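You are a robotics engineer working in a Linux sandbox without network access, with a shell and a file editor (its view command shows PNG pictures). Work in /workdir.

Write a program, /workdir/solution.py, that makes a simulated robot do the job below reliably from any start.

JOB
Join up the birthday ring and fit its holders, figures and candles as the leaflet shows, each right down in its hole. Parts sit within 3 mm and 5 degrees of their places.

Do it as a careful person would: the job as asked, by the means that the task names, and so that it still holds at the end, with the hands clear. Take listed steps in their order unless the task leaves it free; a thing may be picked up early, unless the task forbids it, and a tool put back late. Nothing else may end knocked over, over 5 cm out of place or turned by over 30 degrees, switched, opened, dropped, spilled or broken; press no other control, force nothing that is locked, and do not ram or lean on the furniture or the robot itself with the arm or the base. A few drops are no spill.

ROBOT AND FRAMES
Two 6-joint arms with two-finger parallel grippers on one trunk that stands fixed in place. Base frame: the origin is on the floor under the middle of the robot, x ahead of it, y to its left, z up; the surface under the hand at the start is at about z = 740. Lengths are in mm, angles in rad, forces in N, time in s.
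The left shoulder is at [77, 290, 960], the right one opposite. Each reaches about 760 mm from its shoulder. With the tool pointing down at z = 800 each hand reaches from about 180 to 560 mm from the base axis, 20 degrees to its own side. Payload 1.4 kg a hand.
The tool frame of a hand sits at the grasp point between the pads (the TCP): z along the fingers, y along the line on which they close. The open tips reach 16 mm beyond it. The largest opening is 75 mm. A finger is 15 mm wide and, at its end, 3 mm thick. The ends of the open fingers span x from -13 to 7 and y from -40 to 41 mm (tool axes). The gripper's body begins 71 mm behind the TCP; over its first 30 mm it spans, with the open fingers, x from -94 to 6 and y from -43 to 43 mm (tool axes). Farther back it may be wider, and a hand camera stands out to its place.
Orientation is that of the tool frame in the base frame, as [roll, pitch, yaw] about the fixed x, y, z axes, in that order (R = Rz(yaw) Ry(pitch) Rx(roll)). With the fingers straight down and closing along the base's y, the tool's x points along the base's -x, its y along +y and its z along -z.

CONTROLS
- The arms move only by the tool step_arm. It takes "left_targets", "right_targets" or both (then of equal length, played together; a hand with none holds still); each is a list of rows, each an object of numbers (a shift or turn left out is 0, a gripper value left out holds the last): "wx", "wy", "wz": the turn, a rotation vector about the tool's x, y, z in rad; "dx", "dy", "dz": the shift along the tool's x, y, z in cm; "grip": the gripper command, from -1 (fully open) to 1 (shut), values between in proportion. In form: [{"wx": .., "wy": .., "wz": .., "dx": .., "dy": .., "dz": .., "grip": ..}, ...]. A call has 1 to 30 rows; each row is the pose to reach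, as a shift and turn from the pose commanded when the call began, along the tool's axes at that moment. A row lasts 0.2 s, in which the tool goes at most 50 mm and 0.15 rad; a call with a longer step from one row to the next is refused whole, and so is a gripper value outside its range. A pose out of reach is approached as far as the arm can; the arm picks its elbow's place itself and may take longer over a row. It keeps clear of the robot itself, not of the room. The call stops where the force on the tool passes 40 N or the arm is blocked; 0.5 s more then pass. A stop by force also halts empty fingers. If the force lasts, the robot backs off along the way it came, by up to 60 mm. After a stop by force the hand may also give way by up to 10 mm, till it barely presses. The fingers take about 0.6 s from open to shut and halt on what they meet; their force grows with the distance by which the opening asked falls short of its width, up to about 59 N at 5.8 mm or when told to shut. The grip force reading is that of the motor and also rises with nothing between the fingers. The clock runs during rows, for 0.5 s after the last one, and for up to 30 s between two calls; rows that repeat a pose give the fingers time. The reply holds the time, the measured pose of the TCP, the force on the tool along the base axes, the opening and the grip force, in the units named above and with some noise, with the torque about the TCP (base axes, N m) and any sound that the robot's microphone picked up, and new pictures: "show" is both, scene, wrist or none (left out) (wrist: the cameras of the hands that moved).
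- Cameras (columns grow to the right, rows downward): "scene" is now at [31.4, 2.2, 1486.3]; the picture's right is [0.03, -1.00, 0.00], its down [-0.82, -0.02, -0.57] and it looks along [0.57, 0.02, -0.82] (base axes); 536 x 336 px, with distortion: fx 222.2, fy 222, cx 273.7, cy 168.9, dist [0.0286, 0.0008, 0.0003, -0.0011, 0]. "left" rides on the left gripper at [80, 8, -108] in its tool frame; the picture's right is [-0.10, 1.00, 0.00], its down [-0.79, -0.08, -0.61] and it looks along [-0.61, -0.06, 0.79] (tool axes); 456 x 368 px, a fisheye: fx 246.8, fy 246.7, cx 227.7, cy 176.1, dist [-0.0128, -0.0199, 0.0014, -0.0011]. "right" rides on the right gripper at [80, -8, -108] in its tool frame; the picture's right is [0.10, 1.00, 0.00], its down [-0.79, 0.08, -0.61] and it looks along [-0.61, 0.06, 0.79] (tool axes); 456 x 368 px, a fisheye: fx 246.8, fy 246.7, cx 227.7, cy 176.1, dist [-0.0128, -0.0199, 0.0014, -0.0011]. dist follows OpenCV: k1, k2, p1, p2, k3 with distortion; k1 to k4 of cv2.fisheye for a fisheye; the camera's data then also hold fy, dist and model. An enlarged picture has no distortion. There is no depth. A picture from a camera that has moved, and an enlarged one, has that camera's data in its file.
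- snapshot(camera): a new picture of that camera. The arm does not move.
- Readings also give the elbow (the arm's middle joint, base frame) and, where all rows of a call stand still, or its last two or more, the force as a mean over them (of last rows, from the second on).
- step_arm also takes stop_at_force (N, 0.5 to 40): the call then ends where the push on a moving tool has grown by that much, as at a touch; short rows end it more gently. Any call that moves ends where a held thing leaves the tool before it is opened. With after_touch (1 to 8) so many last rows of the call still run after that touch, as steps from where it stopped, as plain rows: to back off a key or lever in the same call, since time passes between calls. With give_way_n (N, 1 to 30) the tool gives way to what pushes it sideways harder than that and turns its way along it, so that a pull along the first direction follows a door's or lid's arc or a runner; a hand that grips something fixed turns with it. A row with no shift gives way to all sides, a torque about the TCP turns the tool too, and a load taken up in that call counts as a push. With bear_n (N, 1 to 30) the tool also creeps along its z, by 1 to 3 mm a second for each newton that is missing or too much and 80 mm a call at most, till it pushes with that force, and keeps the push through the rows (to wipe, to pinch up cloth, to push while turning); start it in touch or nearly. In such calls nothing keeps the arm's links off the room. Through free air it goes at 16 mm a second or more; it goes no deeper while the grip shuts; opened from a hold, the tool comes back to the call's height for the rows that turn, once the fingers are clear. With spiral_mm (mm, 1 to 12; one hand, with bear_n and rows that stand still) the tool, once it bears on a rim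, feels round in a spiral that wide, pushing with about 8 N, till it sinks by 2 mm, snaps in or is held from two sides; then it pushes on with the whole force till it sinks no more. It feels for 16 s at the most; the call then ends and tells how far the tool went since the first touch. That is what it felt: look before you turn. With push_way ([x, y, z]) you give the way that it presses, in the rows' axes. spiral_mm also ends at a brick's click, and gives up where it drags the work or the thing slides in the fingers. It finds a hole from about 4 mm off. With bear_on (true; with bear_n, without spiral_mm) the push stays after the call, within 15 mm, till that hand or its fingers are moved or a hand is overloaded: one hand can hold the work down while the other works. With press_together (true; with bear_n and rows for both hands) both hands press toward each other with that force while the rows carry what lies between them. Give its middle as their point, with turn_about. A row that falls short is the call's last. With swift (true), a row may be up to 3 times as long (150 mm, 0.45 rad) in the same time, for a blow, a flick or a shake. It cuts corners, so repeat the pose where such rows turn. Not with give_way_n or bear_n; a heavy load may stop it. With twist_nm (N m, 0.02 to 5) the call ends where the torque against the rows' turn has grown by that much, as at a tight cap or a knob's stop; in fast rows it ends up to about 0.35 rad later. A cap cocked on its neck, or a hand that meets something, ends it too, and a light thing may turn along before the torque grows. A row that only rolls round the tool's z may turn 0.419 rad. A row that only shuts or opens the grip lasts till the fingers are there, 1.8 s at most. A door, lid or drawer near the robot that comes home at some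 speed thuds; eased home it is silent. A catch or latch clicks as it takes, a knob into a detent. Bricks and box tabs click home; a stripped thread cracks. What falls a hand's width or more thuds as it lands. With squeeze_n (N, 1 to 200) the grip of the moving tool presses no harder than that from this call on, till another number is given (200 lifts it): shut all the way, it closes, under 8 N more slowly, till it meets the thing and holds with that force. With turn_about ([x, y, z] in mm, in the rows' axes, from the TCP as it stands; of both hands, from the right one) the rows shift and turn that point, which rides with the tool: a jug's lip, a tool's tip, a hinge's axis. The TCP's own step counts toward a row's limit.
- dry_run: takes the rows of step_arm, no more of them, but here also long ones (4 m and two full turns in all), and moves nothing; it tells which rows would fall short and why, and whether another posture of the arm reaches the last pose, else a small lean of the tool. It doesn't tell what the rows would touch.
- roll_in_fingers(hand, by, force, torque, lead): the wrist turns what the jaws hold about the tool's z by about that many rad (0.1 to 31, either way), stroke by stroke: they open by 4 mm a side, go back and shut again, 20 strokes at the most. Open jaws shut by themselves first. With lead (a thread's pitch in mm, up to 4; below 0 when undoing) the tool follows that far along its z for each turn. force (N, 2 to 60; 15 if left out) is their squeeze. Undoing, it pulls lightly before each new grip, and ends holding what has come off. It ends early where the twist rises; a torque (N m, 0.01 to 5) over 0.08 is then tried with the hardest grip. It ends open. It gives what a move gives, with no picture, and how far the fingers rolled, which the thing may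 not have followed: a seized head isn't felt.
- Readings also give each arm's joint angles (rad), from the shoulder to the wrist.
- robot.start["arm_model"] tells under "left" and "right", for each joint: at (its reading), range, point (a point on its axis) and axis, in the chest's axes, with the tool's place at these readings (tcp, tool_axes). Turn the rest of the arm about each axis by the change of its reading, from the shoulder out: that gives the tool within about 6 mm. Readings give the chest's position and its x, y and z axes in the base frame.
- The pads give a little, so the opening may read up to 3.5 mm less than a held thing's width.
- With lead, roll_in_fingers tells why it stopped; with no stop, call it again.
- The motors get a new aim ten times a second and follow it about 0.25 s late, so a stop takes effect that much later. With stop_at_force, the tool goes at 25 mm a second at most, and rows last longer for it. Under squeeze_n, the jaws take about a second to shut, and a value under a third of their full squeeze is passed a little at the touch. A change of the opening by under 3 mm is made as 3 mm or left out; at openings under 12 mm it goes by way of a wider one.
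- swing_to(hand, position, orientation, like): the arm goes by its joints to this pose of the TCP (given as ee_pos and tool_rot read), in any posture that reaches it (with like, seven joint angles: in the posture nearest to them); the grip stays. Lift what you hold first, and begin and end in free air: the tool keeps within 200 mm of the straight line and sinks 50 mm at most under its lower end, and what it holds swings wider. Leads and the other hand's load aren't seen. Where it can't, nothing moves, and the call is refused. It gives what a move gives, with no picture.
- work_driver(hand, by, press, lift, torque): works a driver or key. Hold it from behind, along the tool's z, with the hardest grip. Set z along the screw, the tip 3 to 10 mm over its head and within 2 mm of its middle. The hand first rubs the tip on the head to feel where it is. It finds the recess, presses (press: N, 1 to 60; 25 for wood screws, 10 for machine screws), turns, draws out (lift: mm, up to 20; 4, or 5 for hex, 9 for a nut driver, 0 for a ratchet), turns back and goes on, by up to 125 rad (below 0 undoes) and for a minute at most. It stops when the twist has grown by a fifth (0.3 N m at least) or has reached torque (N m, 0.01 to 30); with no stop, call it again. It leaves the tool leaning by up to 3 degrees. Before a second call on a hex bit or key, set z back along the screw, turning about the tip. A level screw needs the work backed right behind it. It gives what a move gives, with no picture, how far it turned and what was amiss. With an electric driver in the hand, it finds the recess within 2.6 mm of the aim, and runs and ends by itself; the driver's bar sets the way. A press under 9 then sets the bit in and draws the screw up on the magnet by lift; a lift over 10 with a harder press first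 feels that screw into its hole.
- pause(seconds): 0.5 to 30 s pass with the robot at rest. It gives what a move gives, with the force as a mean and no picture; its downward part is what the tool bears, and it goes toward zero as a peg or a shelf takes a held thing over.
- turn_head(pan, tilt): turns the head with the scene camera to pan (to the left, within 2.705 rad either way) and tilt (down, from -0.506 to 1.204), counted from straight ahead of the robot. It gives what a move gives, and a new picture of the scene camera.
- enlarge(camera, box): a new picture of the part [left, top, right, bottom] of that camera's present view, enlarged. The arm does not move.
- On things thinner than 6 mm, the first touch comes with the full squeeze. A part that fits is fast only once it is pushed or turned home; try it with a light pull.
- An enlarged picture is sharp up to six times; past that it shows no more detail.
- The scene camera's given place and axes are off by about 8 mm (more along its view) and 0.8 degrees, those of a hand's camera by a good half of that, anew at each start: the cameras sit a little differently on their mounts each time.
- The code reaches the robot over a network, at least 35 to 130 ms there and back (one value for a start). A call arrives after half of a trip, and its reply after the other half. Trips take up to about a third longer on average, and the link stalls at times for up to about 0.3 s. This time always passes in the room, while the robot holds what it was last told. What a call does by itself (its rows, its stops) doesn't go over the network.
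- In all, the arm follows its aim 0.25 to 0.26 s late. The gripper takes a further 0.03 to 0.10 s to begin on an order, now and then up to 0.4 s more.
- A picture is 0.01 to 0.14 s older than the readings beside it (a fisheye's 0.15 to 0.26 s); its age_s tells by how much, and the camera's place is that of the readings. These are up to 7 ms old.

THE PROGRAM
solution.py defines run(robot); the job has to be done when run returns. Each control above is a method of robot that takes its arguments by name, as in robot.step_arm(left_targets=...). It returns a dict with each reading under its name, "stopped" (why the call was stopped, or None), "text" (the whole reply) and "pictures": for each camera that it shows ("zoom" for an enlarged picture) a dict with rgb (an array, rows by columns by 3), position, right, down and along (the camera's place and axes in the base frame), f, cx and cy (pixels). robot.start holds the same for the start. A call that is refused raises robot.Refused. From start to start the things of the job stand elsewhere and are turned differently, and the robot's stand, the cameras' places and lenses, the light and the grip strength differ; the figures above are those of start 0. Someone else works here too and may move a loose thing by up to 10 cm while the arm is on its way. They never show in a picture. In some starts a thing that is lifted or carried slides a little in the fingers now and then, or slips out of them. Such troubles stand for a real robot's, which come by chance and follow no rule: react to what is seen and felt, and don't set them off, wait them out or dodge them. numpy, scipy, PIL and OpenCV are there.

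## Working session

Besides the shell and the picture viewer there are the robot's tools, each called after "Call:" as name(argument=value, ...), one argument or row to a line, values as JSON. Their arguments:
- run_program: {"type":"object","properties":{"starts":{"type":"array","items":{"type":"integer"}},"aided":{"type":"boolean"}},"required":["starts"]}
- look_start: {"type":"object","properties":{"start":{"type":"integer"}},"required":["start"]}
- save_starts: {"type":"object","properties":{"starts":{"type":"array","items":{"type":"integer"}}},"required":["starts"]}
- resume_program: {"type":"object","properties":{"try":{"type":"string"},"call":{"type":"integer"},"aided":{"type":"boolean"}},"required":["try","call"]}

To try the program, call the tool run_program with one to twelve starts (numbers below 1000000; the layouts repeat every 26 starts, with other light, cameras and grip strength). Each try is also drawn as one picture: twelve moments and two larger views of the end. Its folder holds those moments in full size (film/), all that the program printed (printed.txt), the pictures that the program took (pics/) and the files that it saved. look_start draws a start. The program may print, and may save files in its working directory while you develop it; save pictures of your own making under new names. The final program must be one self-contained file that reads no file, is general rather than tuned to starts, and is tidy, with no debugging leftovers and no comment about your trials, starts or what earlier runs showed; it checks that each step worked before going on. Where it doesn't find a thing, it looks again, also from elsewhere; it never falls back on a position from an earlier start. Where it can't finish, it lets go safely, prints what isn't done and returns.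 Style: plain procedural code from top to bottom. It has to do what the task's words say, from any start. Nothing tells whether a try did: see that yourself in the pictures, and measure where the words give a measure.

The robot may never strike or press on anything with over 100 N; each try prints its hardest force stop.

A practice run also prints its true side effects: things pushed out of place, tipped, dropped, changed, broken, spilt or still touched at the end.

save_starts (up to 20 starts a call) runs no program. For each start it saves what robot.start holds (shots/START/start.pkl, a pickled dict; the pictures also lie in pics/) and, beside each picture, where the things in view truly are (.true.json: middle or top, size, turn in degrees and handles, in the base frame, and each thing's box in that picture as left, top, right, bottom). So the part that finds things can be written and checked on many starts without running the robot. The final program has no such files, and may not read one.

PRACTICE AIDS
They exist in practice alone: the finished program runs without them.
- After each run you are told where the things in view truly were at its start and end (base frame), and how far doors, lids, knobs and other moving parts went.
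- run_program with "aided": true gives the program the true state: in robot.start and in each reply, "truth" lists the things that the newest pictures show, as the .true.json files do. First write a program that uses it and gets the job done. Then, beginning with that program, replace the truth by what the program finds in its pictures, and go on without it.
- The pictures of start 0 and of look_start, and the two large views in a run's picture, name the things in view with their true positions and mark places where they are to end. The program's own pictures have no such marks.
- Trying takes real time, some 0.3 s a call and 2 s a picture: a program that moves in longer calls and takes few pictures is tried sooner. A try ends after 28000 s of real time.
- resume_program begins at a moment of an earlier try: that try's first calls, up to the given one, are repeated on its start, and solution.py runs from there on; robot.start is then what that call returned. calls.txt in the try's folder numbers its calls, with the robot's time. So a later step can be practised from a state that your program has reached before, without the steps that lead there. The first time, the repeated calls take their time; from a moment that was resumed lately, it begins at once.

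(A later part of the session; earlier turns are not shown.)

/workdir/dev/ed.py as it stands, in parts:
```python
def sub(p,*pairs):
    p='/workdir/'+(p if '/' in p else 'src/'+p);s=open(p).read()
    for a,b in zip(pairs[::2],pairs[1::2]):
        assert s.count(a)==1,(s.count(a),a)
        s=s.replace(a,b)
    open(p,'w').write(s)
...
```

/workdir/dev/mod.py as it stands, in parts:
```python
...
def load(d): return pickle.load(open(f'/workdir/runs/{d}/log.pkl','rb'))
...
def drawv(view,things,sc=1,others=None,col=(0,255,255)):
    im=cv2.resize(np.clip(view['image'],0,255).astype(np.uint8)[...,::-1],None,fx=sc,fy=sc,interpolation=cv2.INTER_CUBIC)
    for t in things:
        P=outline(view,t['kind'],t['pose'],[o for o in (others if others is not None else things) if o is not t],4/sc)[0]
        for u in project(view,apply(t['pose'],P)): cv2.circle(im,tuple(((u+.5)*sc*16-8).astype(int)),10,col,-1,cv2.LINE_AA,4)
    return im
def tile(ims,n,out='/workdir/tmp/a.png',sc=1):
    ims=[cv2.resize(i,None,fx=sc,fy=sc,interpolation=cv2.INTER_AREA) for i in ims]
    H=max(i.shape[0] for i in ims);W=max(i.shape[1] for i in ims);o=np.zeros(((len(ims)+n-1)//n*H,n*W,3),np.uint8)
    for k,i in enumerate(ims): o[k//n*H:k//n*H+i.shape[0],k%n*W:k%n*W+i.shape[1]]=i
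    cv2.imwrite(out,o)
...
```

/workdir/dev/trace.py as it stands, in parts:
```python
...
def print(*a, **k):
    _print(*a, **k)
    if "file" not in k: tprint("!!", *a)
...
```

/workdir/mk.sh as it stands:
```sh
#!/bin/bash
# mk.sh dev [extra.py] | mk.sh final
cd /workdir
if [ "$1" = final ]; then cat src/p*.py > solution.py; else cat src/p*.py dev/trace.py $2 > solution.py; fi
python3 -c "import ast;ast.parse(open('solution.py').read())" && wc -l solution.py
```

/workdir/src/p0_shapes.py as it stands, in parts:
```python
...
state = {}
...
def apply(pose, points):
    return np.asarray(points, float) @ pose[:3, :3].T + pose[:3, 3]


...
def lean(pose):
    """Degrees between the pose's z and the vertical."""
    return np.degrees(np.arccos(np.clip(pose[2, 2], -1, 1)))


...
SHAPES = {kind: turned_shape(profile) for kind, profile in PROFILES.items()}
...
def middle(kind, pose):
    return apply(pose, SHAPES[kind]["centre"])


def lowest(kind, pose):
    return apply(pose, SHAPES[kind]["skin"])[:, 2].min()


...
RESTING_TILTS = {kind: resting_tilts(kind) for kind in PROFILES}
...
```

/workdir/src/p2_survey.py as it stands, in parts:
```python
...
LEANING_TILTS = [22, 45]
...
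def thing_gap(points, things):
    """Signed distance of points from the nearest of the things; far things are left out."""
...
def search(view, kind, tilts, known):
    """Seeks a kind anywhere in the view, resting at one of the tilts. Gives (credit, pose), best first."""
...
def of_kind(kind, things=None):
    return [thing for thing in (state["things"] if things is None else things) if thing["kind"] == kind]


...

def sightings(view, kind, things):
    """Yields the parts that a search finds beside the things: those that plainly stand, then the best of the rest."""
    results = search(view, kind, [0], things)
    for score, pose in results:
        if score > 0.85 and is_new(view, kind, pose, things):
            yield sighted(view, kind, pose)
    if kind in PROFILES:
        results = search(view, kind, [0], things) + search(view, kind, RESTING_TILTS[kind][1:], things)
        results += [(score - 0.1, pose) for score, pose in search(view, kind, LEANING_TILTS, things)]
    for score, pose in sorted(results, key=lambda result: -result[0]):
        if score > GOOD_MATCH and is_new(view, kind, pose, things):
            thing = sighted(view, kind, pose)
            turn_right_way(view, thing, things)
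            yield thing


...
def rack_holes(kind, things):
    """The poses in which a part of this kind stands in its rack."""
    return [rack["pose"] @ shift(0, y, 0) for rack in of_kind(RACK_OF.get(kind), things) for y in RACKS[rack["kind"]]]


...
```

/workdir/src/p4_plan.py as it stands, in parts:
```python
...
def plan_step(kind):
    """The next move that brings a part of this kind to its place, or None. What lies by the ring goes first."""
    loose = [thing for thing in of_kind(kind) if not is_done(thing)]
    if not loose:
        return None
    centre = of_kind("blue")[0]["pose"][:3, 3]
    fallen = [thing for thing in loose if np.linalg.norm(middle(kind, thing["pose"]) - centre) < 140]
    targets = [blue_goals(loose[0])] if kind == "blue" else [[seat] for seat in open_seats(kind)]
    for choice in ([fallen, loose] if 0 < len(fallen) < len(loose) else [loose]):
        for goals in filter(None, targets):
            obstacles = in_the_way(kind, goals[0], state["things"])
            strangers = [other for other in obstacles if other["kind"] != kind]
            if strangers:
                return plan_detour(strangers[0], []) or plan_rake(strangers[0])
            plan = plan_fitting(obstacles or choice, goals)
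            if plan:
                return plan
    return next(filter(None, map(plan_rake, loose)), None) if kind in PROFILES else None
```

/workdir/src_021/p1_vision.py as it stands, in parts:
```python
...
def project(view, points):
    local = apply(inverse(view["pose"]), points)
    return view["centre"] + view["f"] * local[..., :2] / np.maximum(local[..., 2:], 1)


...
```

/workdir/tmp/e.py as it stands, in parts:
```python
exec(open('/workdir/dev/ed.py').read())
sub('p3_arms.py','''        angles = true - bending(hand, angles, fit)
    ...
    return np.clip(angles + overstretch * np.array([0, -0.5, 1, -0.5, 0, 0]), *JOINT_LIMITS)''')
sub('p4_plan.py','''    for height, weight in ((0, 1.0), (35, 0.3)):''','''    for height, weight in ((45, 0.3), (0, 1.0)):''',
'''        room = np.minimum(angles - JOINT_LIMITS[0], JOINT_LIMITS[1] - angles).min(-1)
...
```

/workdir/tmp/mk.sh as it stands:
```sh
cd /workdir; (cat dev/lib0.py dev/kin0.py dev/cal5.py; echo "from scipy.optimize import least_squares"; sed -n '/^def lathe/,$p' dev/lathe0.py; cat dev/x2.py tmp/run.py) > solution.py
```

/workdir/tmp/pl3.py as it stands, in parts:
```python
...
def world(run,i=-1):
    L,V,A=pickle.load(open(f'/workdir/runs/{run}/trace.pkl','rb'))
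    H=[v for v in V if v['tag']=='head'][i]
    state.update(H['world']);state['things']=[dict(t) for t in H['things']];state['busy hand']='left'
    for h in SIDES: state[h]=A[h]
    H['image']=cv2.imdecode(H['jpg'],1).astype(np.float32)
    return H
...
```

```bash
cd /workdir; cat src/p1_vision.py src/p3_arms.py
```

```text
# ---------------------------------------------------------------- seeing
# A view is a pinhole picture: image, f, centre (pixels) and pose (x right, y down, z ahead).

RAY_STEPS = np.r_[1:30:1.0, 30:150:3.0]


def project(view, points):
    local = apply(inverse(view["pose"]), points)
    return view["centre"] + view["f"] * local[..., :2] / np.maximum(local[..., 2:], 1)


def on_level(view, pixels, height):
    """Where the rays of pixels meet the level at that height."""
    plane = (np.asarray(pixels, float) - view["centre"]) / view["f"]
    rays = np.concatenate([plane, np.ones_like(plane[..., :1])], -1) @ view["pose"][:3, :3].T
    eye = view["pose"][:3, 3]
    return eye + rays * (height - eye[2]) / np.minimum(rays[..., 2:], -0.05)


def in_picture(view, pixels, border=3):
    return ((pixels >= border) & (pixels < np.array(view["image"].shape[1::-1]) - 1 - border)).all(-1)


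def pixels_per_mm(view, point):
    return view["f"] / max(apply(inverse(view["pose"]), point)[2], 30)


def sample(image, pixels):
    pixels = pixels.astype(np.float32)
    return cv2.remap(image, pixels[..., 0], pixels[..., 1], cv2.INTER_LINEAR, borderMode=cv2.BORDER_REPLICATE)


def turned_edges(kind, eye, step):
    """Points and directions of a turned part's contours and creases, seen from eye in its own frame."""
    profile = SHAPES[kind]["profile"]
    sides = np.diff(profile, axis=0)
    normals = unit(sides)[:, ::-1] * (1, -1)
    sway = normals[:, 0] * np.hypot(eye[0], eye[1])
    facing = normals[:, 1] * (eye[2] - profile[:-1, 1]) - normals[:, 0] * profile[:-1, 0]
    rows = []
    for i, side in enumerate(sides):
        if sway[i] > abs(facing[i]):
            count = max(1, round(np.linalg.norm(side) / step))
            line = profile[i] + side * ((np.arange(count) + 0.5) / count)[:, None]
            for angle in np.arccos(-facing[i] / sway[i]) * np.array([-1, 1]):
                rows.append(np.c_[line, np.tile((angle, side[0], 0, side[1]), (count, 1))])
        if i:
            count = max(4, round(2 * np.pi * profile[i, 0] / step))
            angles = (np.arange(count) + 0.5) * 2 * np.pi / count
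            below, above = (sway[j] * np.cos(angles) + facing[j] > 0 for j in (i - 1, i))
            convex = sides[i - 1] @ normals[i] > 0
            angles = angles[(below != above) & convex | below & above & (i in CREASES.get(kind, ()))]
            rows.append(np.c_[np.tile(profile[i], (len(angles), 1)), angles, np.tile((0, 1, 0), (len(angles), 1))])
    r, z, angle, out, around, up = np.vstack(rows).T
    c, s = np.cos(angle + np.arctan2(eye[1], eye[0])), np.sin(angle + np.arctan2(eye[1], eye[0]))
    return np.c_[r * c, r * s, z], unit(np.c_[out * c - around * s, out * s + around * c, up])


def flat_edges(kind, eye, step):
    """Points and directions of a flat part's upper edges and of the lower ones that face the eye."""
    shape = SHAPES[kind]
    rows = []
    for i, loop in enumerate(shape["loops"]):
        line, way = along_loop(loop, step)
        rows.append(np.c_[line, np.full(len(line), shape["height"]), way])
        if i == 0:
            front = ((eye[:2] - line) * way[:, ::-1] * (1, -1)).sum(1) > 0.2 * eye[2]
            rows.append(np.c_[line, np.zeros(len(line)), way][front])
    rows = np.vstack(rows)
    return rows[:, :3], np.c_[rows[:, 3:], np.zeros(len(rows))]


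def unhidden(points, eye, things, gripper=None):
    """Which points the eye sees past the things and past the gripper (tool pose, opening)."""
    rays = unit(eye - points)
    steps = np.minimum(RAY_STEPS, np.linalg.norm(eye - points, axis=1)[:, None] - 15)
    path = points[:, None] + rays[:, None] * steps[..., None]
    seen = np.ones(len(points), bool)
    for thing in things:
        offset = middle(thing["kind"], thing["pose"]) - points
        near = seen & (np.linalg.norm(np.cross(offset, rays), axis=1) < SHAPES[thing["kind"]]["reach"] + 2)
        if near.any():
            seen[near] = distance(thing["kind"], thing["pose"], path[near]).min(1) > thing.get("halo", -0.35)
    if gripper is not None and seen.any():
        depths = np.minimum(np.arange(60, 190, 2.5), np.linalg.norm(eye - points[seen], axis=1)[:, None] - 1)
        seen[seen] = gripper_distance(*gripper, eye - rays[seen][:, None] * depths[..., None]).min(1) > 1.5
    return seen


def outline(view, kind, pose, others=(), spacing=3.0):
    """The edges of a thing that show in the view, in the thing's own frame."""
    eye = view["pose"][:3, 3]
    step = max(0.5, spacing / pixels_per_mm(view, middle(kind, pose)))
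    edges = turned_edges if kind in PROFILES else flat_edges
    points, ways = edges(kind, apply(inverse(pose), eye), step)
    inside = in_picture(view, project(view, apply(pose, points)), -40)
    points, ways = points[inside], ways[inside]
    seen = unhidden(apply(pose, points), eye, [{"kind": kind, "pose": pose}, *others], view.get("gripper"))
    return points[seen], ways[seen]


def edge_pixels(view, pose, points, ways):
    pixels = project(view, apply(pose, points))
    tangents = unit(project(view, apply(pose, points + 0.1 * ways)) - pixels)
    return pixels, tangents[:, ::-1] * (-1, 1)


def nearest_edges(image, pixels, normals, span):
    """For each pixel: how far along its normal the best edge lies, and how strong it is."""
    offsets = np.arange(-span - 1, span + 1.01, 0.5)
    line = pixels[:, None] + offsets[:, None] * normals[:, None]
    across = normals[:, None, ::-1] * (1, -1)
    strips = [sample(image, line + side * across) for side in (-1, 0, 1)]
    strip = sum(strips) / 3
    slope = np.linalg.norm(strip[:, 2:] - strip[:, :-2], axis=2)
    sideways = np.linalg.norm(strips[0] - strips[2], axis=2)[:, 1:-1] / 2
    peak = (slope[:, 1:-1] >= slope[:, :-2]) & (slope[:, 1:-1] >= slope[:, 2:])
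    strength = np.maximum(slope - 1.5 * sideways, 0)[:, 1:-1] * peak
    best = (np.sqrt(strength) * np.exp(-(offsets[2:-2] / span) ** 2)).argmax(1)
    rows = np.arange(len(best))
    a, b, c = (slope[rows, best + k] for k in range(3))
    return offsets[best + 2] + 0.25 * np.clip((a - c) / np.minimum(a - 2 * b + c, -1e-6), -2, 2), strength[rows, best]


def fit_edges(view, pose, points, ways, prior, covariance, spans):
    """Moves a pose till its edges lie on the picture's. Gives pose, information and share of edges found."""
    stiffness = np.linalg.inv(covariance)
    information, found = np.zeros((6, 6)), 0.0
    for span in spans:
        pixels, normals = edge_pixels(view, pose, points, ways)
        inside = in_picture(view, pixels)
        if inside.sum() < 12:
            return pose, information, 0.0
        pixels, normals, local = pixels[inside], normals[inside], points[inside]
        offsets, strength = nearest_edges(view["image"], pixels, normals, span)
        targets = pixels + offsets[:, None] * normals
        noise = max(0.35, 0.09 * pixels_per_mm(view, apply(pose, local.mean(0))))
        for _ in range(3):
            world = apply(pose, local)
            seen = apply(inverse(view["pose"]), world)
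            plane = seen[:, :2] / seen[:, 2:]
            errors = ((targets - view["centre"] - view["f"] * plane) * normals).sum(1)
            pull = (np.c_[normals, -(normals * plane).sum(1)] * view["f"] / seen[:, 2:]) @ view["pose"][:3, :3].T
            jacobian = np.c_[np.cross(world - pose[:3, 3], pull), pull]
            weights = strength / (strength + 5) / (1 + (errors / max(1.5 * noise, span / 4)) ** 2)
            weights *= min(1, 60 / len(local)) / noise ** 2
            information = jacobian.T @ (jacobian * weights[:, None])
            wish = jacobian.T @ (weights * errors) + stiffness @ between(pose, prior)
            pose = nudge(pose, np.linalg.solve(information + stiffness, wish))
        found = np.mean(np.minimum(strength / 5, 1) * (np.abs(errors) < max(1.0, 2.5 * noise)))
    return pose, information, found


def edge_maps(view, scale):
    """The picture's edges, shrunk by scale, in twelve layers by direction."""
    if scale not in view.setdefault("maps", {}):
        image = cv2.GaussianBlur(view["image"], (0, 0), 0.5 * scale)[::scale, ::scale]
        xx, xy, yy = np.zeros((3, *image.shape[:2]), np.float32)
        for channel in cv2.split(image):
            gx, gy = cv2.Sobel(channel, -1, 1, 0, scale=1 / 8), cv2.Sobel(channel, -1, 0, 1, scale=1 / 8)
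            xx, xy, yy = xx + gx * gx, xy + gx * gy, yy + gy * gy
        power = xx + yy + 1e-6
        strength = power / (power + 25)
        view["maps"][scale] = []
        for c, s in arc((0, 0), 1, 0, 165, 12).tolist():
            layer = ((c * c * xx + 2 * c * s * xy + s * s * yy) / power) ** 6 * strength
            view["maps"][scale].append(cv2.convertScaleAbs(cv2.GaussianBlur(layer, (0, 0), 0.8), alpha=255))
    return view["maps"][scale]


def slide(maps, layers, pixels, reach):
    """The mean of the maps under a pattern of pixels, for every shift of it within reach."""
    total = np.zeros((2 * reach + 1, 2 * reach + 1), np.float32)
    height, width = maps[0].shape
    for layer, (u, v) in zip(layers, np.rint(pixels).astype(int) - reach):
        left, top = max(u, 0), max(v, 0)
        right, bottom = min(u + 2 * reach + 1, width), min(v + 2 * reach + 1, height)
        if left < right and top < bottom:
            total[top - v:bottom - v, left - u:right - u] += maps[layer][top:bottom, left:right]
    return total / max(len(pixels), 1)


def best_shifts(view, pixels, normals, reach, count, tint=None):
    """The shifts within reach (pixels) at which a pattern of edges, and of tinted spots, matches best."""
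    scale = int(np.clip(np.ptp(pixels, axis=0).max() / 70, 1, 4))
    layers = np.rint(np.arctan2(normals[:, 1], normals[:, 0]) / np.pi * 12).astype(int) % 12
    cells = int(reach / scale) + 1
    every = len(pixels) // 150 + 1
    scores = slide(edge_maps(view, scale), layers[::every], pixels[::every] / scale, cells)
    if tint is not None:
        mask, spots = tint
        scores *= 0.3 + slide([mask[::scale, ::scale]], [0] * len(spots), spots / scale, cells)
    v, u = np.nonzero(scores >= cv2.dilate(scores, np.ones((5, 5))))
    order = np.argsort(-scores[v, u])[:count]
    return [(scores[v[i], u[i]], (np.array([u[i], v[i]]) - cells) * scale) for i in order]


def shifted_in_view(view, centre, pose, pixels, covariance):
    """The likeliest shift of a pose that moves the image of the point centre by so many pixels."""
    slope = (project(view, centre + np.eye(3)) - project(view, centre)).T
    room = covariance[3:, 3:]
    return shift(*room @ slope.T @ np.linalg.solve(slope @ room @ slope.T, pixels)) @ pose


def refine(view, kind, pose, prior, covariance, others=(), span=6):
    """Fits a thing that is already near its image. Gives pose, information and share of edges found."""
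    for spans in (np.geomspace(span, 4, 2 + int(span / 5)), (3, 2, 2)):
        points, ways = outline(view, kind, pose, others)
        pose, information, found = fit_edges(view, pose, points, ways, prior, covariance, spans)
    return pose, information, found


def measure(view, kind, prior, covariance, others=(), reach=10.0):
    """Seeks a thing within reach (mm) of its prior pose. Gives pose, information and share of edges found."""
    points, ways = outline(view, kind, prior, others)
    inside = in_picture(view, project(view, apply(prior, points)))
    if inside.sum() < 12:
        return prior, np.zeros((6, 6)), 0.0
    points, ways = points[inside], ways[inside]
    centre = apply(prior, points.mean(0))
    scale, ray = pixels_per_mm(view, centre), unit(centre - view["pose"][:3, 3])
    depth = 0.7 * np.sqrt(ray @ covariance[3:, 3:] @ ray)
    starts = []
    for guess in (shift(*way * depth * ray) @ prior for way in ((0, -1, 1) if depth > 2 else (0,))):
        starts += [(score, shifted_in_view(view, centre, guess, offset, covariance))
                   for score, offset in best_shifts(view, *edge_pixels(view, guess, points, ways), reach * scale, 3)]
    fits = []
    for _, start in sorted(starts, key=lambda start: -start[0])[:4] + [(0, prior)]:
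        for span in (np.clip(2 * scale, 4, 12), np.clip(6 * scale, 8, 20)):
            fits.append(refine(view, kind, start, prior, covariance, others, span))
            if fits[-1][2] > 0.85:
                return fits[-1]
    return max(fits, key=lambda fit: fit[2])


def mosaic(views, f=1000.0):
    """Joins views that share one eye and direction, evening out their exposures."""
    spans = np.array([(np.array([(0, 0), view["image"].shape[1::-1]]) - view["centre"]) / view["f"] * f for view in views])
    centre = -spans.min((0, 1))
    boxes = (spans + centre).astype(int)
    whole = np.zeros((*boxes.max((0, 1))[::-1], 3), np.float32)
    depths = np.zeros(whole.shape[:2], np.float32)
    for view, ((left, top), (right, bottom)) in zip(views, boxes):
        image, depth = whole[top:bottom, left:right], depths[top:bottom, left:right]
        zoom, size = f / view["f"], depth.shape[::-1]
        warp = np.c_[np.eye(2) * zoom, centre - (left, top) - zoom * view["centre"]]
        tile = cv2.warpAffine(view["image"], warp, size, flags=cv2.INTER_CUBIC, borderMode=cv2.BORDER_REPLICATE)
        inner = np.pad(np.ones(np.subtract(depth.shape, 6), np.uint8), 3)
        weight = np.minimum(cv2.distanceTransform(inner, cv2.DIST_L2, 3), 12) / zoom ** 4
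        shared = (weight > 0) & (depth > 0) & (tile.max(2) < 220)
        if shared.sum() > 200:
            tile *= np.median(image[shared] / (tile[shared] + 0.5), axis=0)
        depth += weight
        image += (tile - image) * (weight / np.maximum(depth, 1e-9))[..., None]
    return {"image": whole, "f": f, "centre": centre, "pose": views[0]["pose"]}


# ---------------------------------------------------------------- the arms
# Joint angles are in degrees. An arm's "fit" holds what its readings leave out: six joint offsets,
# the sag of four joints for each N m, and the shift of the shoulder. Its "drift" is the rest of the
# error near the place where its camera last looked.

SIDES = {"left": 1, "right": -1}
JOINT_AXES = "zyyyxz"
LINKS = np.array([(20, 0, 0), (0, 0, 264), (-60, 0, 245), (0, 0, 74), (0, 0, 0), (44, 0, 166.25)])
JOINT_LIMITS = np.array([(-140, -88, 22, -87.5, -87.5, -117.5), (140, 118, 174.5, 87.5, 87.5, 117.5)])
USUAL_FIT = np.array([0, -0.8, 0, 0, 0, 0, 0.1, 0.2, 0.4, 0.6, 0, 0, 0])
FIT_SPREAD = np.array([1.5, 2.5, 2.5, 2.5, 2, 2, 0.15, 0.2, 0.7, 1.0, 10, 10, 4])
JOINT_PLAY = spread(0.3, 0.3, 1.5, 1.0)


def shoulder(hand):
    return np.array([60.0, 300.0 * SIDES[hand], 960.0])


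def joint_frames(hand, angles):
    """A frame at each joint, and last the tool's."""
    poses = [shift(*shoulder(hand))]
    for axis, angle, link in zip(JOINT_AXES, angles, LINKS):
        poses.append(poses[-1] @ turn(axis, angle) @ shift(*link))
    return poses


def joint_angles(hand, tools):
    """The angles that reach one or many tool poses; out of reach, the elbow is straight."""
    rotation = tools[..., :3, :3]
    wrist = tools[..., :3, 3] - rotation @ LINKS[5] - shoulder(hand)
    swing = np.arctan2(wrist[..., 1], wrist[..., 0])
    c, s = np.cos(swing)[..., None], np.sin(swing)[..., None]
    ahead, aside = c * rotation[..., 0, :] + s * rotation[..., 1, :], c * rotation[..., 1, :] - s * rotation[..., 0, :]
    pitch = np.arctan2(ahead[..., 2], rotation[..., 2, 2]) % (2 * np.pi)
    out = np.hypot(wrist[..., 0], wrist[..., 1]) - LINKS[0, 0] - LINKS[3, 2] * np.sin(pitch)
    up = wrist[..., 2] - LINKS[3, 2] * np.cos(pitch)
    upper, lower = LINKS[1, 2], np.linalg.norm(LINKS[2])
    cosine = np.clip((out ** 2 + up ** 2 - upper ** 2 - lower ** 2) / (2 * upper * lower), -1, 1)
    lift = np.arctan2(out, up) - np.arctan2(lower * np.sqrt(1 - cosine ** 2), upper + lower * cosine)
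    elbow = np.arccos(cosine) - np.arctan2(LINKS[2, 0], LINKS[2, 2])
    return np.degrees(np.stack([swing, lift, elbow, pitch - lift - elbow, -np.arcsin(np.clip(aside[..., 2], -1, 1)),
                                np.arctan2(aside[..., 0], aside[..., 1])], -1))


def bending(hand, angles, fit):
    """How far the joints truly stand from their readings."""
    poses = joint_frames(hand, angles)
    at = [pose[:3, 3] for pose in poses]
    masses = np.array([1.3, 1.0, 0.45, 1.0])
    centres = np.array([(at[1] + at[2]) / 2, (at[2] + at[3]) / 2, at[4], apply(poses[6], (-44, 0, -100))])
    torques = []
    for joint in range(1, 5):
        lever = masses[joint - 1:] @ (centres[joint - 1:] - at[joint]) * 9.81e-3
        axis = poses[joint][:3, "xyz".index(JOINT_AXES[joint])]
        torques.append(lever[0] * axis[1] - lever[1] * axis[0])
    return fit[:6] + np.r_[0, fit[6:10] * torques, 0]


def fitted_tool(hand, angles, fit):
    return shift(*fit[10:]) @ joint_frames(hand, angles + bending(hand, angles, fit))[-1]


def tool_at(hand, angles):
    """Where the tool truly is at these readings."""
    return state[hand]["drift"] @ fitted_tool(hand, angles, state[hand]["fit"])


def angles_for(hand, tool):
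    """The readings at which the tool truly is at that pose, or as near as the joints allow."""
    fit = state[hand]["fit"]
    angles = true = joint_angles(hand, shift(*-fit[10:]) @ inverse(state[hand]["drift"]) @ tool)
    for _ in range(3):
        angles = true - bending(hand, angles, fit)
    overstretch = max(JOINT_LIMITS[0, 2] - angles[2], 0)
    return np.clip(angles + overstretch * np.array([0, -0.5, 1, -0.5, 0, 0]), *JOINT_LIMITS)


def read_tool(hand):
    reply = state["reply"]
    return frame(Rotation.from_euler("xyz", reply[hand + "_tool_rot"]).as_matrix(), reply[hand + "_ee_pos"])


def true_tool(hand):
    return tool_at(hand, joint_angles(hand, read_tool(hand)))


def opening_of(hand):
    return state["reply"][hand + "_width"]


def pointing(heading, tilt):
    """The tool pointing down, tipped by tilt towards heading, its camera behind."""
    return turn("z", heading) @ turn("y", 180 - tilt)


def raised(pose, height):
    return shift(0, 0, height) @ pose
```

```bash
cd /workdir; cat tmp/sv4.py; echo ------; cat tmp/sv2.py; echo -----; cat tmp/mk2.sh; cat dev/ed.py; cat dev/mod.py
```

```text
# sv4.py RUN..: redo later surveys; print what the searches yield and the loose parts
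exec(open('/workdir/tmp/pl3.py').read().split("if __name__")[0])
cv2.setNumThreads(1);_s=search
def search(view,kind,tilts,known):
    r=_s(view,kind,tilts,known);sel=list(known);o=[]
    for q,p in r:
        if is_new(view,kind,p,sel): o.append('%d@%d'%(100*q,lean(p)));sel.append(dict(kind=kind,pose=p))
    if R1: Q.append(kind[:3]+('S' if not tilts[0] else 'N' if tilts[0]==22 else 'L')+':'+'/'.join(o[:2]))
    return r
for run in sys.argv[1:]:
    V=pickle.load(open(f'/workdir/runs/{run}/trace.pkl','rb'))[1];n=sum(v['tag']=='head' for v in V)
    for i in range(1,min(n,7)):
        H=world(run,i);j=[k for k,v in enumerate(V) if v['tag']=='head'][i];exp=[dict(t) for t in V[j-1]['things']];Q=[];old=state['things'];t0=time.time()
        state['things']=exp;R1=True;T=take_stock(H,exp);R1=False;state['things']=T=take_stock(H,T)
        d=lambda t:'%s(%d,%d,%d/%d)'%(t['kind'][:3],*middle(t['kind'],t['pose']),lean(t['pose']))
        same=lambda t,o:t['kind']==o['kind'] and np.linalg.norm(t['pose'][:3,3]-o['pose'][:3,3])<6
        if Q or len(T)!=20: print(run[9:],i,len(T),' '.join(Q),'| new',*[d(t) for t in T if not any(same(t,o) for o in old)],'| old',*[d(t) for t in old if not any(same(t,o) for o in T)],'%.0fs'%(time.time()-t0),flush=True)
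------
# sv2.py: first survey on saved head views; prints the scores at the margin
exec(open('/workdir/tmp/cast.py').read().split("if  __name__")[0])
cv2.setNumThreads(1);_s=search
def search(view,kind,tilts,known):
    global GOOD_MATCH
    GOOD_MATCH=0.35;r=_s(view,kind,tilts,known);GOOD_MATCH=0.55;o=[];sel=list(known)
    for q,p in r:
        if is_new(view,kind,p,sel): o.append(q);sel.append(dict(kind=kind,pose=p))
    n=COUNTS[kind]-len(of_kind(kind,known));Q.append(f"{kind[:3]}{'L' if tilts[0] else ''}:"+'/'.join('%d'%(100*q) for q in o[max(0,n-(3 if kind=='holder' else 1)):n+1]));return [x for x in r if x[0]>GOOD_MATCH]
for i,(st,v) in enumerate(views()):
    if i%2!=int(sys.argv[1]): continue
    Q=[];old=state['things'];T=take_stock(v,[t for t in old if t['kind'] in PIECES or t['kind'] in RACKS])
    print(st,len(T),' '.join(Q),[(t['kind'],middle(t['kind'],t['pose']).round(),int(lean(t['pose']))) for t in T if is_new(v,t['kind'],t['pose'],old)] or '',flush=True)
-----
#!/bin/bash
# mk2.sh TROUBLE seeds... : two processes
export OMP_NUM_THREADS=1 OPENBLAS_NUM_THREADS=1; cd /workdir; T=$1; shift
echo "$@" | tr ' ' '\n' | xargs -P2 -n1 timeout 300 python3 dev/mock.py $T 2>&1 | cut -c1-${W:-520}
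def sub(p,*pairs):
    p='/workdir/'+(p if '/' in p else 'src/'+p);s=open(p).read()
    for a,b in zip(pairs[::2],pairs[1::2]):
        assert s.count(a)==1,(s.count(a),a)
        s=s.replace(a,b)
    open(p,'w').write(s)
def func(p,name,new):
    """replace a top-level function"""
    import re
    p='/workdir/'+(p if '/' in p else 'src/'+p);s=open(p).read()
    m=re.search(r'^def '+name+r'\(.*?(?=\n\n\n|\Z)',s,re.S|re.M);assert m,name
    s=s[:m.start()]+new.strip('\n')+('\n' if m.end()==len(s) else '')+s[m.end():]
    open(p,'w').write(s.replace('\n\n\n\n\n\n','\n\n\n'))
import glob,pickle,time,sys
exec(''.join(open(f).read() for f in sorted(glob.glob('/workdir/src/p*.py'))))
state.update({"failed tools":[],"held":None,"doubts":[]})
np.set_printoptions(precision=2,suppress=True,linewidth=170)
def load(d): return pickle.load(open(f'/workdir/runs/{d}/log.pkl','rb'))
def asview(p):
    R=np.array([p['right'],p['down'],p['along']]).T
    return dict(image=cv2.GaussianBlur(p['rgb'].astype(np.float32),(0,0),0.7),f=p['f'],centre=np.array([p['cx'],p['cy']]),pose=frame(Rotation.from_matrix(R).as_matrix(),p['position']))
def drawv(view,things,sc=1,others=None,col=(0,255,255)):
    im=cv2.resize(np.clip(view['image'],0,255).astype(np.uint8)[...,::-1],None,fx=sc,fy=sc,interpolation=cv2.INTER_CUBIC)
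    for t in things:
        P=outline(view,t['kind'],t['pose'],[o for o in (others if others is not None else things) if o is not t],4/sc)[0]
        for u in project(view,apply(t['pose'],P)): cv2.circle(im,tuple(((u+.5)*sc*16-8).astype(int)),10,col,-1,cv2.LINE_AA,4)
    return im
def tile(ims,n,out='/workdir/tmp/a.png',sc=1):
    ims=[cv2.resize(i,None,fx=sc,fy=sc,interpolation=cv2.INTER_AREA) for i in ims]
    H=max(i.shape[0] for i in ims);W=max(i.shape[1] for i in ims);o=np.zeros(((len(ims)+n-1)//n*H,n*W,3),np.uint8)
    for k,i in enumerate(ims): o[k//n*H:k//n*H+i.shape[0],k%n*W:k%n*W+i.shape[1]]=i
    cv2.imwrite(out,o)
def survey_log(st):
    return load([d for d in sorted(glob.glob(f'/workdir/runs/00[567]_start{st}'))][-1].split('/')[-1])
def truth_things(L):
    T=[r['truth'] for t,r in L if r.get('truth')]
    T=T[0] if isinstance(T[0],list) else T[0]['things'];o=[]
    for t in T:
        k=t['name'].split();k=k[0] if k[0] not in('candle','birthday') else 'holder' if k[0]=='candle' else 'candle'
        if k in PIECES:
            P=turn('z',t['yaw']+90);P=shift(*(np.array(t['centre'])-apply(P,(70.7,0,10))))@P
        else: P=shift(*t['centre'][:2],t['foot_top_z'][0])
        o.append(dict(kind=k,pose=P,tilt=t['tilt'],centre=np.array(t['centre'])))
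    return o
def mos(st):
    m,T=pickle.load(open(f'/workdir/tmp/mos/{st}.pkl','rb'));m['image']=m['image'].astype(np.float32);return m,T
```

```bash
cd /workdir; ./mk.sh final; cat tmp/pl3.py | head -30; ls runs | tail -12; (time OMP_NUM_THREADS=1 python3 tmp/sv4.py 021_start58) 2>&1 | cut -c1-330
```

```text
2155 solution.py
exec(open('/workdir/dev/mod.py').read())
def world(run,i=-1):
    L,V,A=pickle.load(open(f'/workdir/runs/{run}/trace.pkl','rb'))
    H=[v for v in V if v['tag']=='head'][i]
    state.update(H['world']);state['things']=[dict(t) for t in H['things']];state['busy hand']='left'
    for h in SIDES: state[h]=A[h]
    H['image']=cv2.imdecode(H['jpg'],1).astype(np.float32)
    return H
if __name__=='__main__':
    H=world(sys.argv[1],1)
    im=drawv(H,state['things']);p=project(H,np.array([middle(t['kind'],t['pose']) for t in state['things']]));lo=np.maximum(p.min(0)-120,0).astype(int);hi=(p.max(0)+120).astype(int)
    cv2.imwrite('/workdir/tmp/a.png',im[lo[1]:hi[1],lo[0]:hi[0]])
    print(state['board'],state['board size'])
    for t in of_kind('holder'):
        if is_done(t): continue
        print(middle('holder',t['pose']),lean(t['pose']),bearing(t['pose'][:3,2]),lowest('holder',t['pose']),on_board(middle('holder',t['pose']))[1])
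        for hand in SIDES:
            for h in HOLDS['holder']:
                S=stances('holder',t['pose']);T=S@h['grip'];c=strain(hand,T)
                for k in range(len(T)):
                    if np.isfinite(c[k]): print(' ',hand,'hold tilt %.0f w %.0f'%(tilt_of(h['grip']),h['width']),'tool tilt %.0f'%tilt_of(T[k]),'strain %.1f'%c[k],'clear %.1f'%clearance(T[k],h['opening'],others_than(t)),'awk %.0f'%awkwardness('holder',h['grip']))
020_start40
020_start41
020_start42
021_start38
021_start39
021_start43
021_start44
021_start45
021_start47
021_start58
021_start62
021_start63
58 2 20 firS:86@0 | new | old 16s
58 3 20 canS: canS: canL:69@82 canN:90@40/78@22 | new can(447,274,804/37) | old can(465,292,765/98) 46s
58 4 20 canS: canS: canL:69@84 canN:94@54/77@19 | new can(536,253,771/116) | old can(252,293,810/0) 25s
58 5 20 canS: canS: canL:82@85 canN:91@47/78@21 | new can(547,256,754/87) | old can(552,259,748/87) 23s

real	2m16.019s
user	1m46.500s
sys	0m1.130s
```

```bash
cd /workdir; cat > tmp/q1.py <<'E'
exec(open('/workdir/tmp/pl3.py').read().split("if __name__")[0])
cv2.setNumThreads(1)
run='021_start58'
V=pickle.load(open(f'/workdir/runs/{run}/trace.pkl','rb'))[1]
ims=[]
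for i in (3,4,5):
    H=world(run,i);T=state['things']
    known=[t for t in T if t['kind']!='candle' or np.linalg.norm(t['pose'][:2,3]-of_kind('blue')[0]['pose'][:2,3])<110 and lean(t['pose'])<10 or any(np.linalg.norm(h[:3,3]-t['pose'][:3,3])<6 for h in rack_holes('candle',T))]
    L=search(H,'candle',RESTING_TILTS['candle'][1:],known);N=search(H,'candle',LEANING_TILTS,known)
    print(i,[( '%d'%(100*q),middle('candle',p).round(),int(lean(p)),'low %.0f'%lowest('candle',p)) for q,p in L[:2]+N[:2]])
    c=project(H,np.array([(520,260,750.)]))[0].astype(int)
    for R,col in ((L[:1],(0,255,0)),(N[:1],(255,0,255))):
        im=drawv(H,[dict(kind='candle',pose=p) for q,p in R],2,known,col)
        ims.append(im[2*c[1]-200:2*c[1]+200,2*c[0]-250:2*c[0]+250])
tile(ims,2)
E
OMP_NUM_THREADS=1 python3 tmp/q1.py
```

```text
3 [('77', array([455., 290., 778.]), 82, 'low 766'), ('73', array([464., 292., 768.]), 95, 'low 759'), ('103', array([448., 275., 804.]), 38, 'low 766'), ('98', array([448., 275., 804.]), 38, 'low 767')]
4 [('69', array([550., 252., 750.]), 84, 'low 740'), ('68', array([549., 250., 751.]), 83, 'low 740'), ('94', array([539., 263., 769.]), 54, 'low 739'), ('94', array([539., 263., 769.]), 54, 'low 739')]
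5 [('82', array([552., 263., 750.]), 85, 'low 740'), ('91', array([536., 264., 773.]), 47, 'low 740'), ('88', array([536., 264., 773.]), 47, 'low 740')]
```

View /workdir/tmp/a.png

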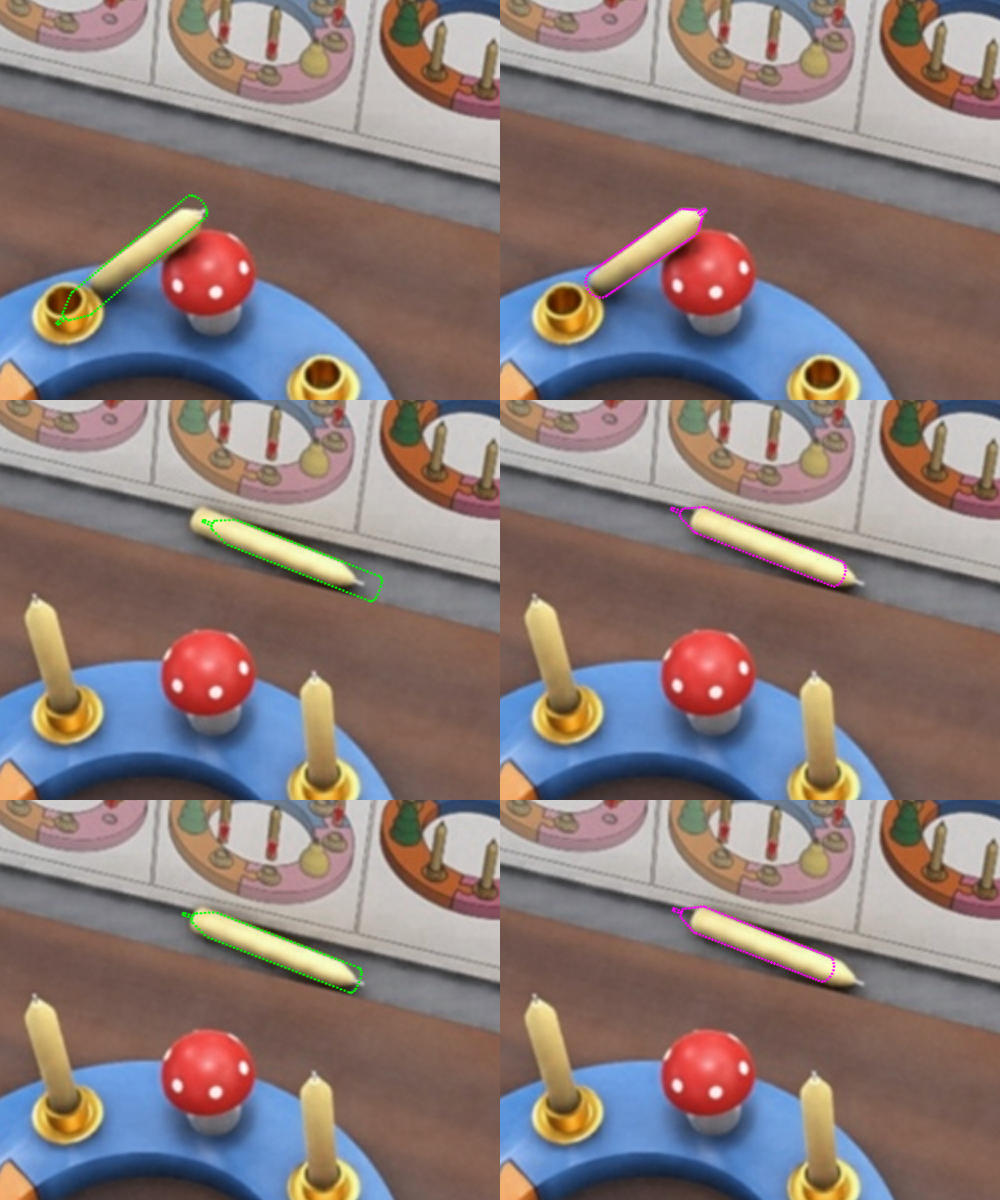

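```bash
cd /workdir; cat > tmp/e1.py <<'E'
exec(open('/workdir/dev/ed.py').read())
sub('p2_survey.py','''def sightings(view, kind, things):''','''def propped(kind, pose, things):
    """Whether one of the things touches a part above its lowest point, so that it can rest aslant."""
    skin = apply(pose, SHAPES[kind]["skin"])
    return thing_gap(skin[skin[:, 2] > skin[:, 2].min() + 5], things).min() < 4


def sightings(view, kind, things):''',
'''        results += [(score - 0.1, pose) for score, pose in search(view, kind, LEANING_TILTS, things)]
''','''        results += [(score - 0.1, pose) for score, pose in search(view, kind, LEANING_TILTS, things)
                    if propped(kind, pose, things)]
''')
sub('p4_plan.py','''    centre = of_kind("blue")[0]["pose"][:3, 3]
    fallen = [thing for thing in loose if np.linalg.norm(middle(kind, thing["pose"]) - centre) < 140]
''','''    centre = of_kind("blue")[0]["pose"][:3, 3]
    fallen = [thing for thing in loose if np.linalg.norm(middle(kind, thing["pose"]) - centre) < 140]
''')
E
python3 tmp/e1.py; (OMP_NUM_THREADS=1 python3 tmp/sv4.py 021_start58 021_start44 > tmp/o1.txt 2>&1 &  OMP_NUM_THREADS=1 python3 tmp/sv4.py 021_start38 021_start63 021_start47 > tmp/o2.txt 2>&1; wait); cut -c1-300 tmp/o1.txt tmp/o2.txt
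```

```text
58 2 20 firS:86@0 | new | old 8s
58 3 20 canS: canS: canL:69@82 canN:90@40/78@22 | new can(447,274,804/37) | old can(465,292,765/98) 33s
58 4 20 canS: canS: canL:69@84 canN:94@54/77@19 | new can(546,256,755/87) | old can(252,293,810/0) 33s
58 5 20 canS: canS: canL:82@85 canN:91@47/78@21 | new can(547,256,754/87) | old can(552,259,748/87) 29s
44 1 20 holS:58@1 holS:58@1 holL: holN:58@25 | new | old 44s
44 2 19 peaS: peaS: peaL: peaN: | new | old 23s
44 3 20 peaS:63@2 peaS:63@2 peaL:110@110 peaN:93@25 | new pea(248,160,761/110) | old pea(239,156,781/0) 17s
44 4 20 peaS:66@1 peaS:66@1 peaL:108@76 peaN:74@51 | new pea(321,29,779/76) | old pea(328,31,781/0) 20s
38 1 20 holS: holS: holL: holN:76@33 | new hol(422,100,776/33) | old 30s
63 2 19 peaS: peaS: peaL: peaN: | new | old 44s
63 3 20 peaS:65@1 peaS:65@1 peaL:108@74 peaN:86@66 | new pea(324,16,780/74) | old pea(330,11,781/0) 26s
63 4 20 canS: canS: canL:105@91 canN:102@29 | new | old 20s
47 2 20 holS: holS: holL:71@65 holN: | new | old 30s
47 3 20 toaS: toaS: toaL:99@115 toaN:72@48 | new | old 14s
47 5 20 canS: canS: canL:112@89 canN:92@21/84@52 | new | old 25s
```

```bash
cd /workdir; time W=330 tmp/mk2.sh 1 0 3 6 11 14 16 9 21
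```

```text
3 OK 27s | the left arm was stopped: the thing left the tool / the holder slipped out of the fingers / the right arm was stopped: the thing left the tool / the candle slipped out of the fingers / The ring is complete. / t 1021.0000000000776 calls 606 | {'moved holder': 1, 'slip holder': 1, 'slide holder': 1, 'slide candle': 2, '
6 OK 25s | the left arm was stopped: the thing left the tool / the pink slipped out of the fingers / the left arm was stopped: the thing left the tool / the holder slipped out of the fingers / The ring is complete. / t 971.2000000000688 calls 567 | {'slide orange': 1, 'slip pink': 1, 'slip holder': 1, 'slide holder': 1, 'slide p
11 OK 69s | the left arm was stopped: the thing left the tool / the pink slipped out of the fingers / the left arm was stopped: the thing left the tool / the holder slipped out of the fingers / the left arm was stopped: the thing left the tool / the holder slipped out of the fingers / the left arm was stopped: the thing left the
0 FAIL 8 147s | the right arm was stopped: the thing left the tool / the holder slipped out of the fingers / Not done: holder, toadstool, fir, pear, candle / t 999.6000000000768 calls 433 | {'moved candle': 3, 'moved holder': 1, 'slip holder': 1, 'HIT gripper': 50, 'moved fir': 1, 'moved toadstool': 1}
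14 OK 29s | the left arm was stopped: the thing left the tool / the pink slipped out of the fingers / the right arm was stopped: the thing left the tool / the holder slipped out of the fingers / The ring is complete. / t 1121.0000000000923 calls 649 | {'slide pink': 1, 'slip pink': 1, 'slip holder': 1, 'slide toadstool': 1}
9 OK 36s | the left arm was stopped: the thing left the tool / the pear slipped out of the fingers / The ring is complete. / t 1095.2000000000887 calls 647 | {'HIT gripper': 1, 'slide holder': 1, 'slide toadstool': 1, 'slip pear': 1}
16 OK 62s | the left arm was stopped: the thing left the tool / the candle slipped out of the fingers / The ring is complete. / t 1015.2000000000768 calls 593 | {'slide fir': 1, 'slip candle': 1, 'slide candle': 1}
21 OK 23s | the right arm was stopped: the thing left the tool / the candle slipped out of the fingers / The ring is complete. / t 962.0000000000666 calls 572 | {'slide toadstool': 1, 'slip candle': 1, 'slide candle': 1}
real	3m31.472s
user	6m54.320s
sys	0m3.559s
```

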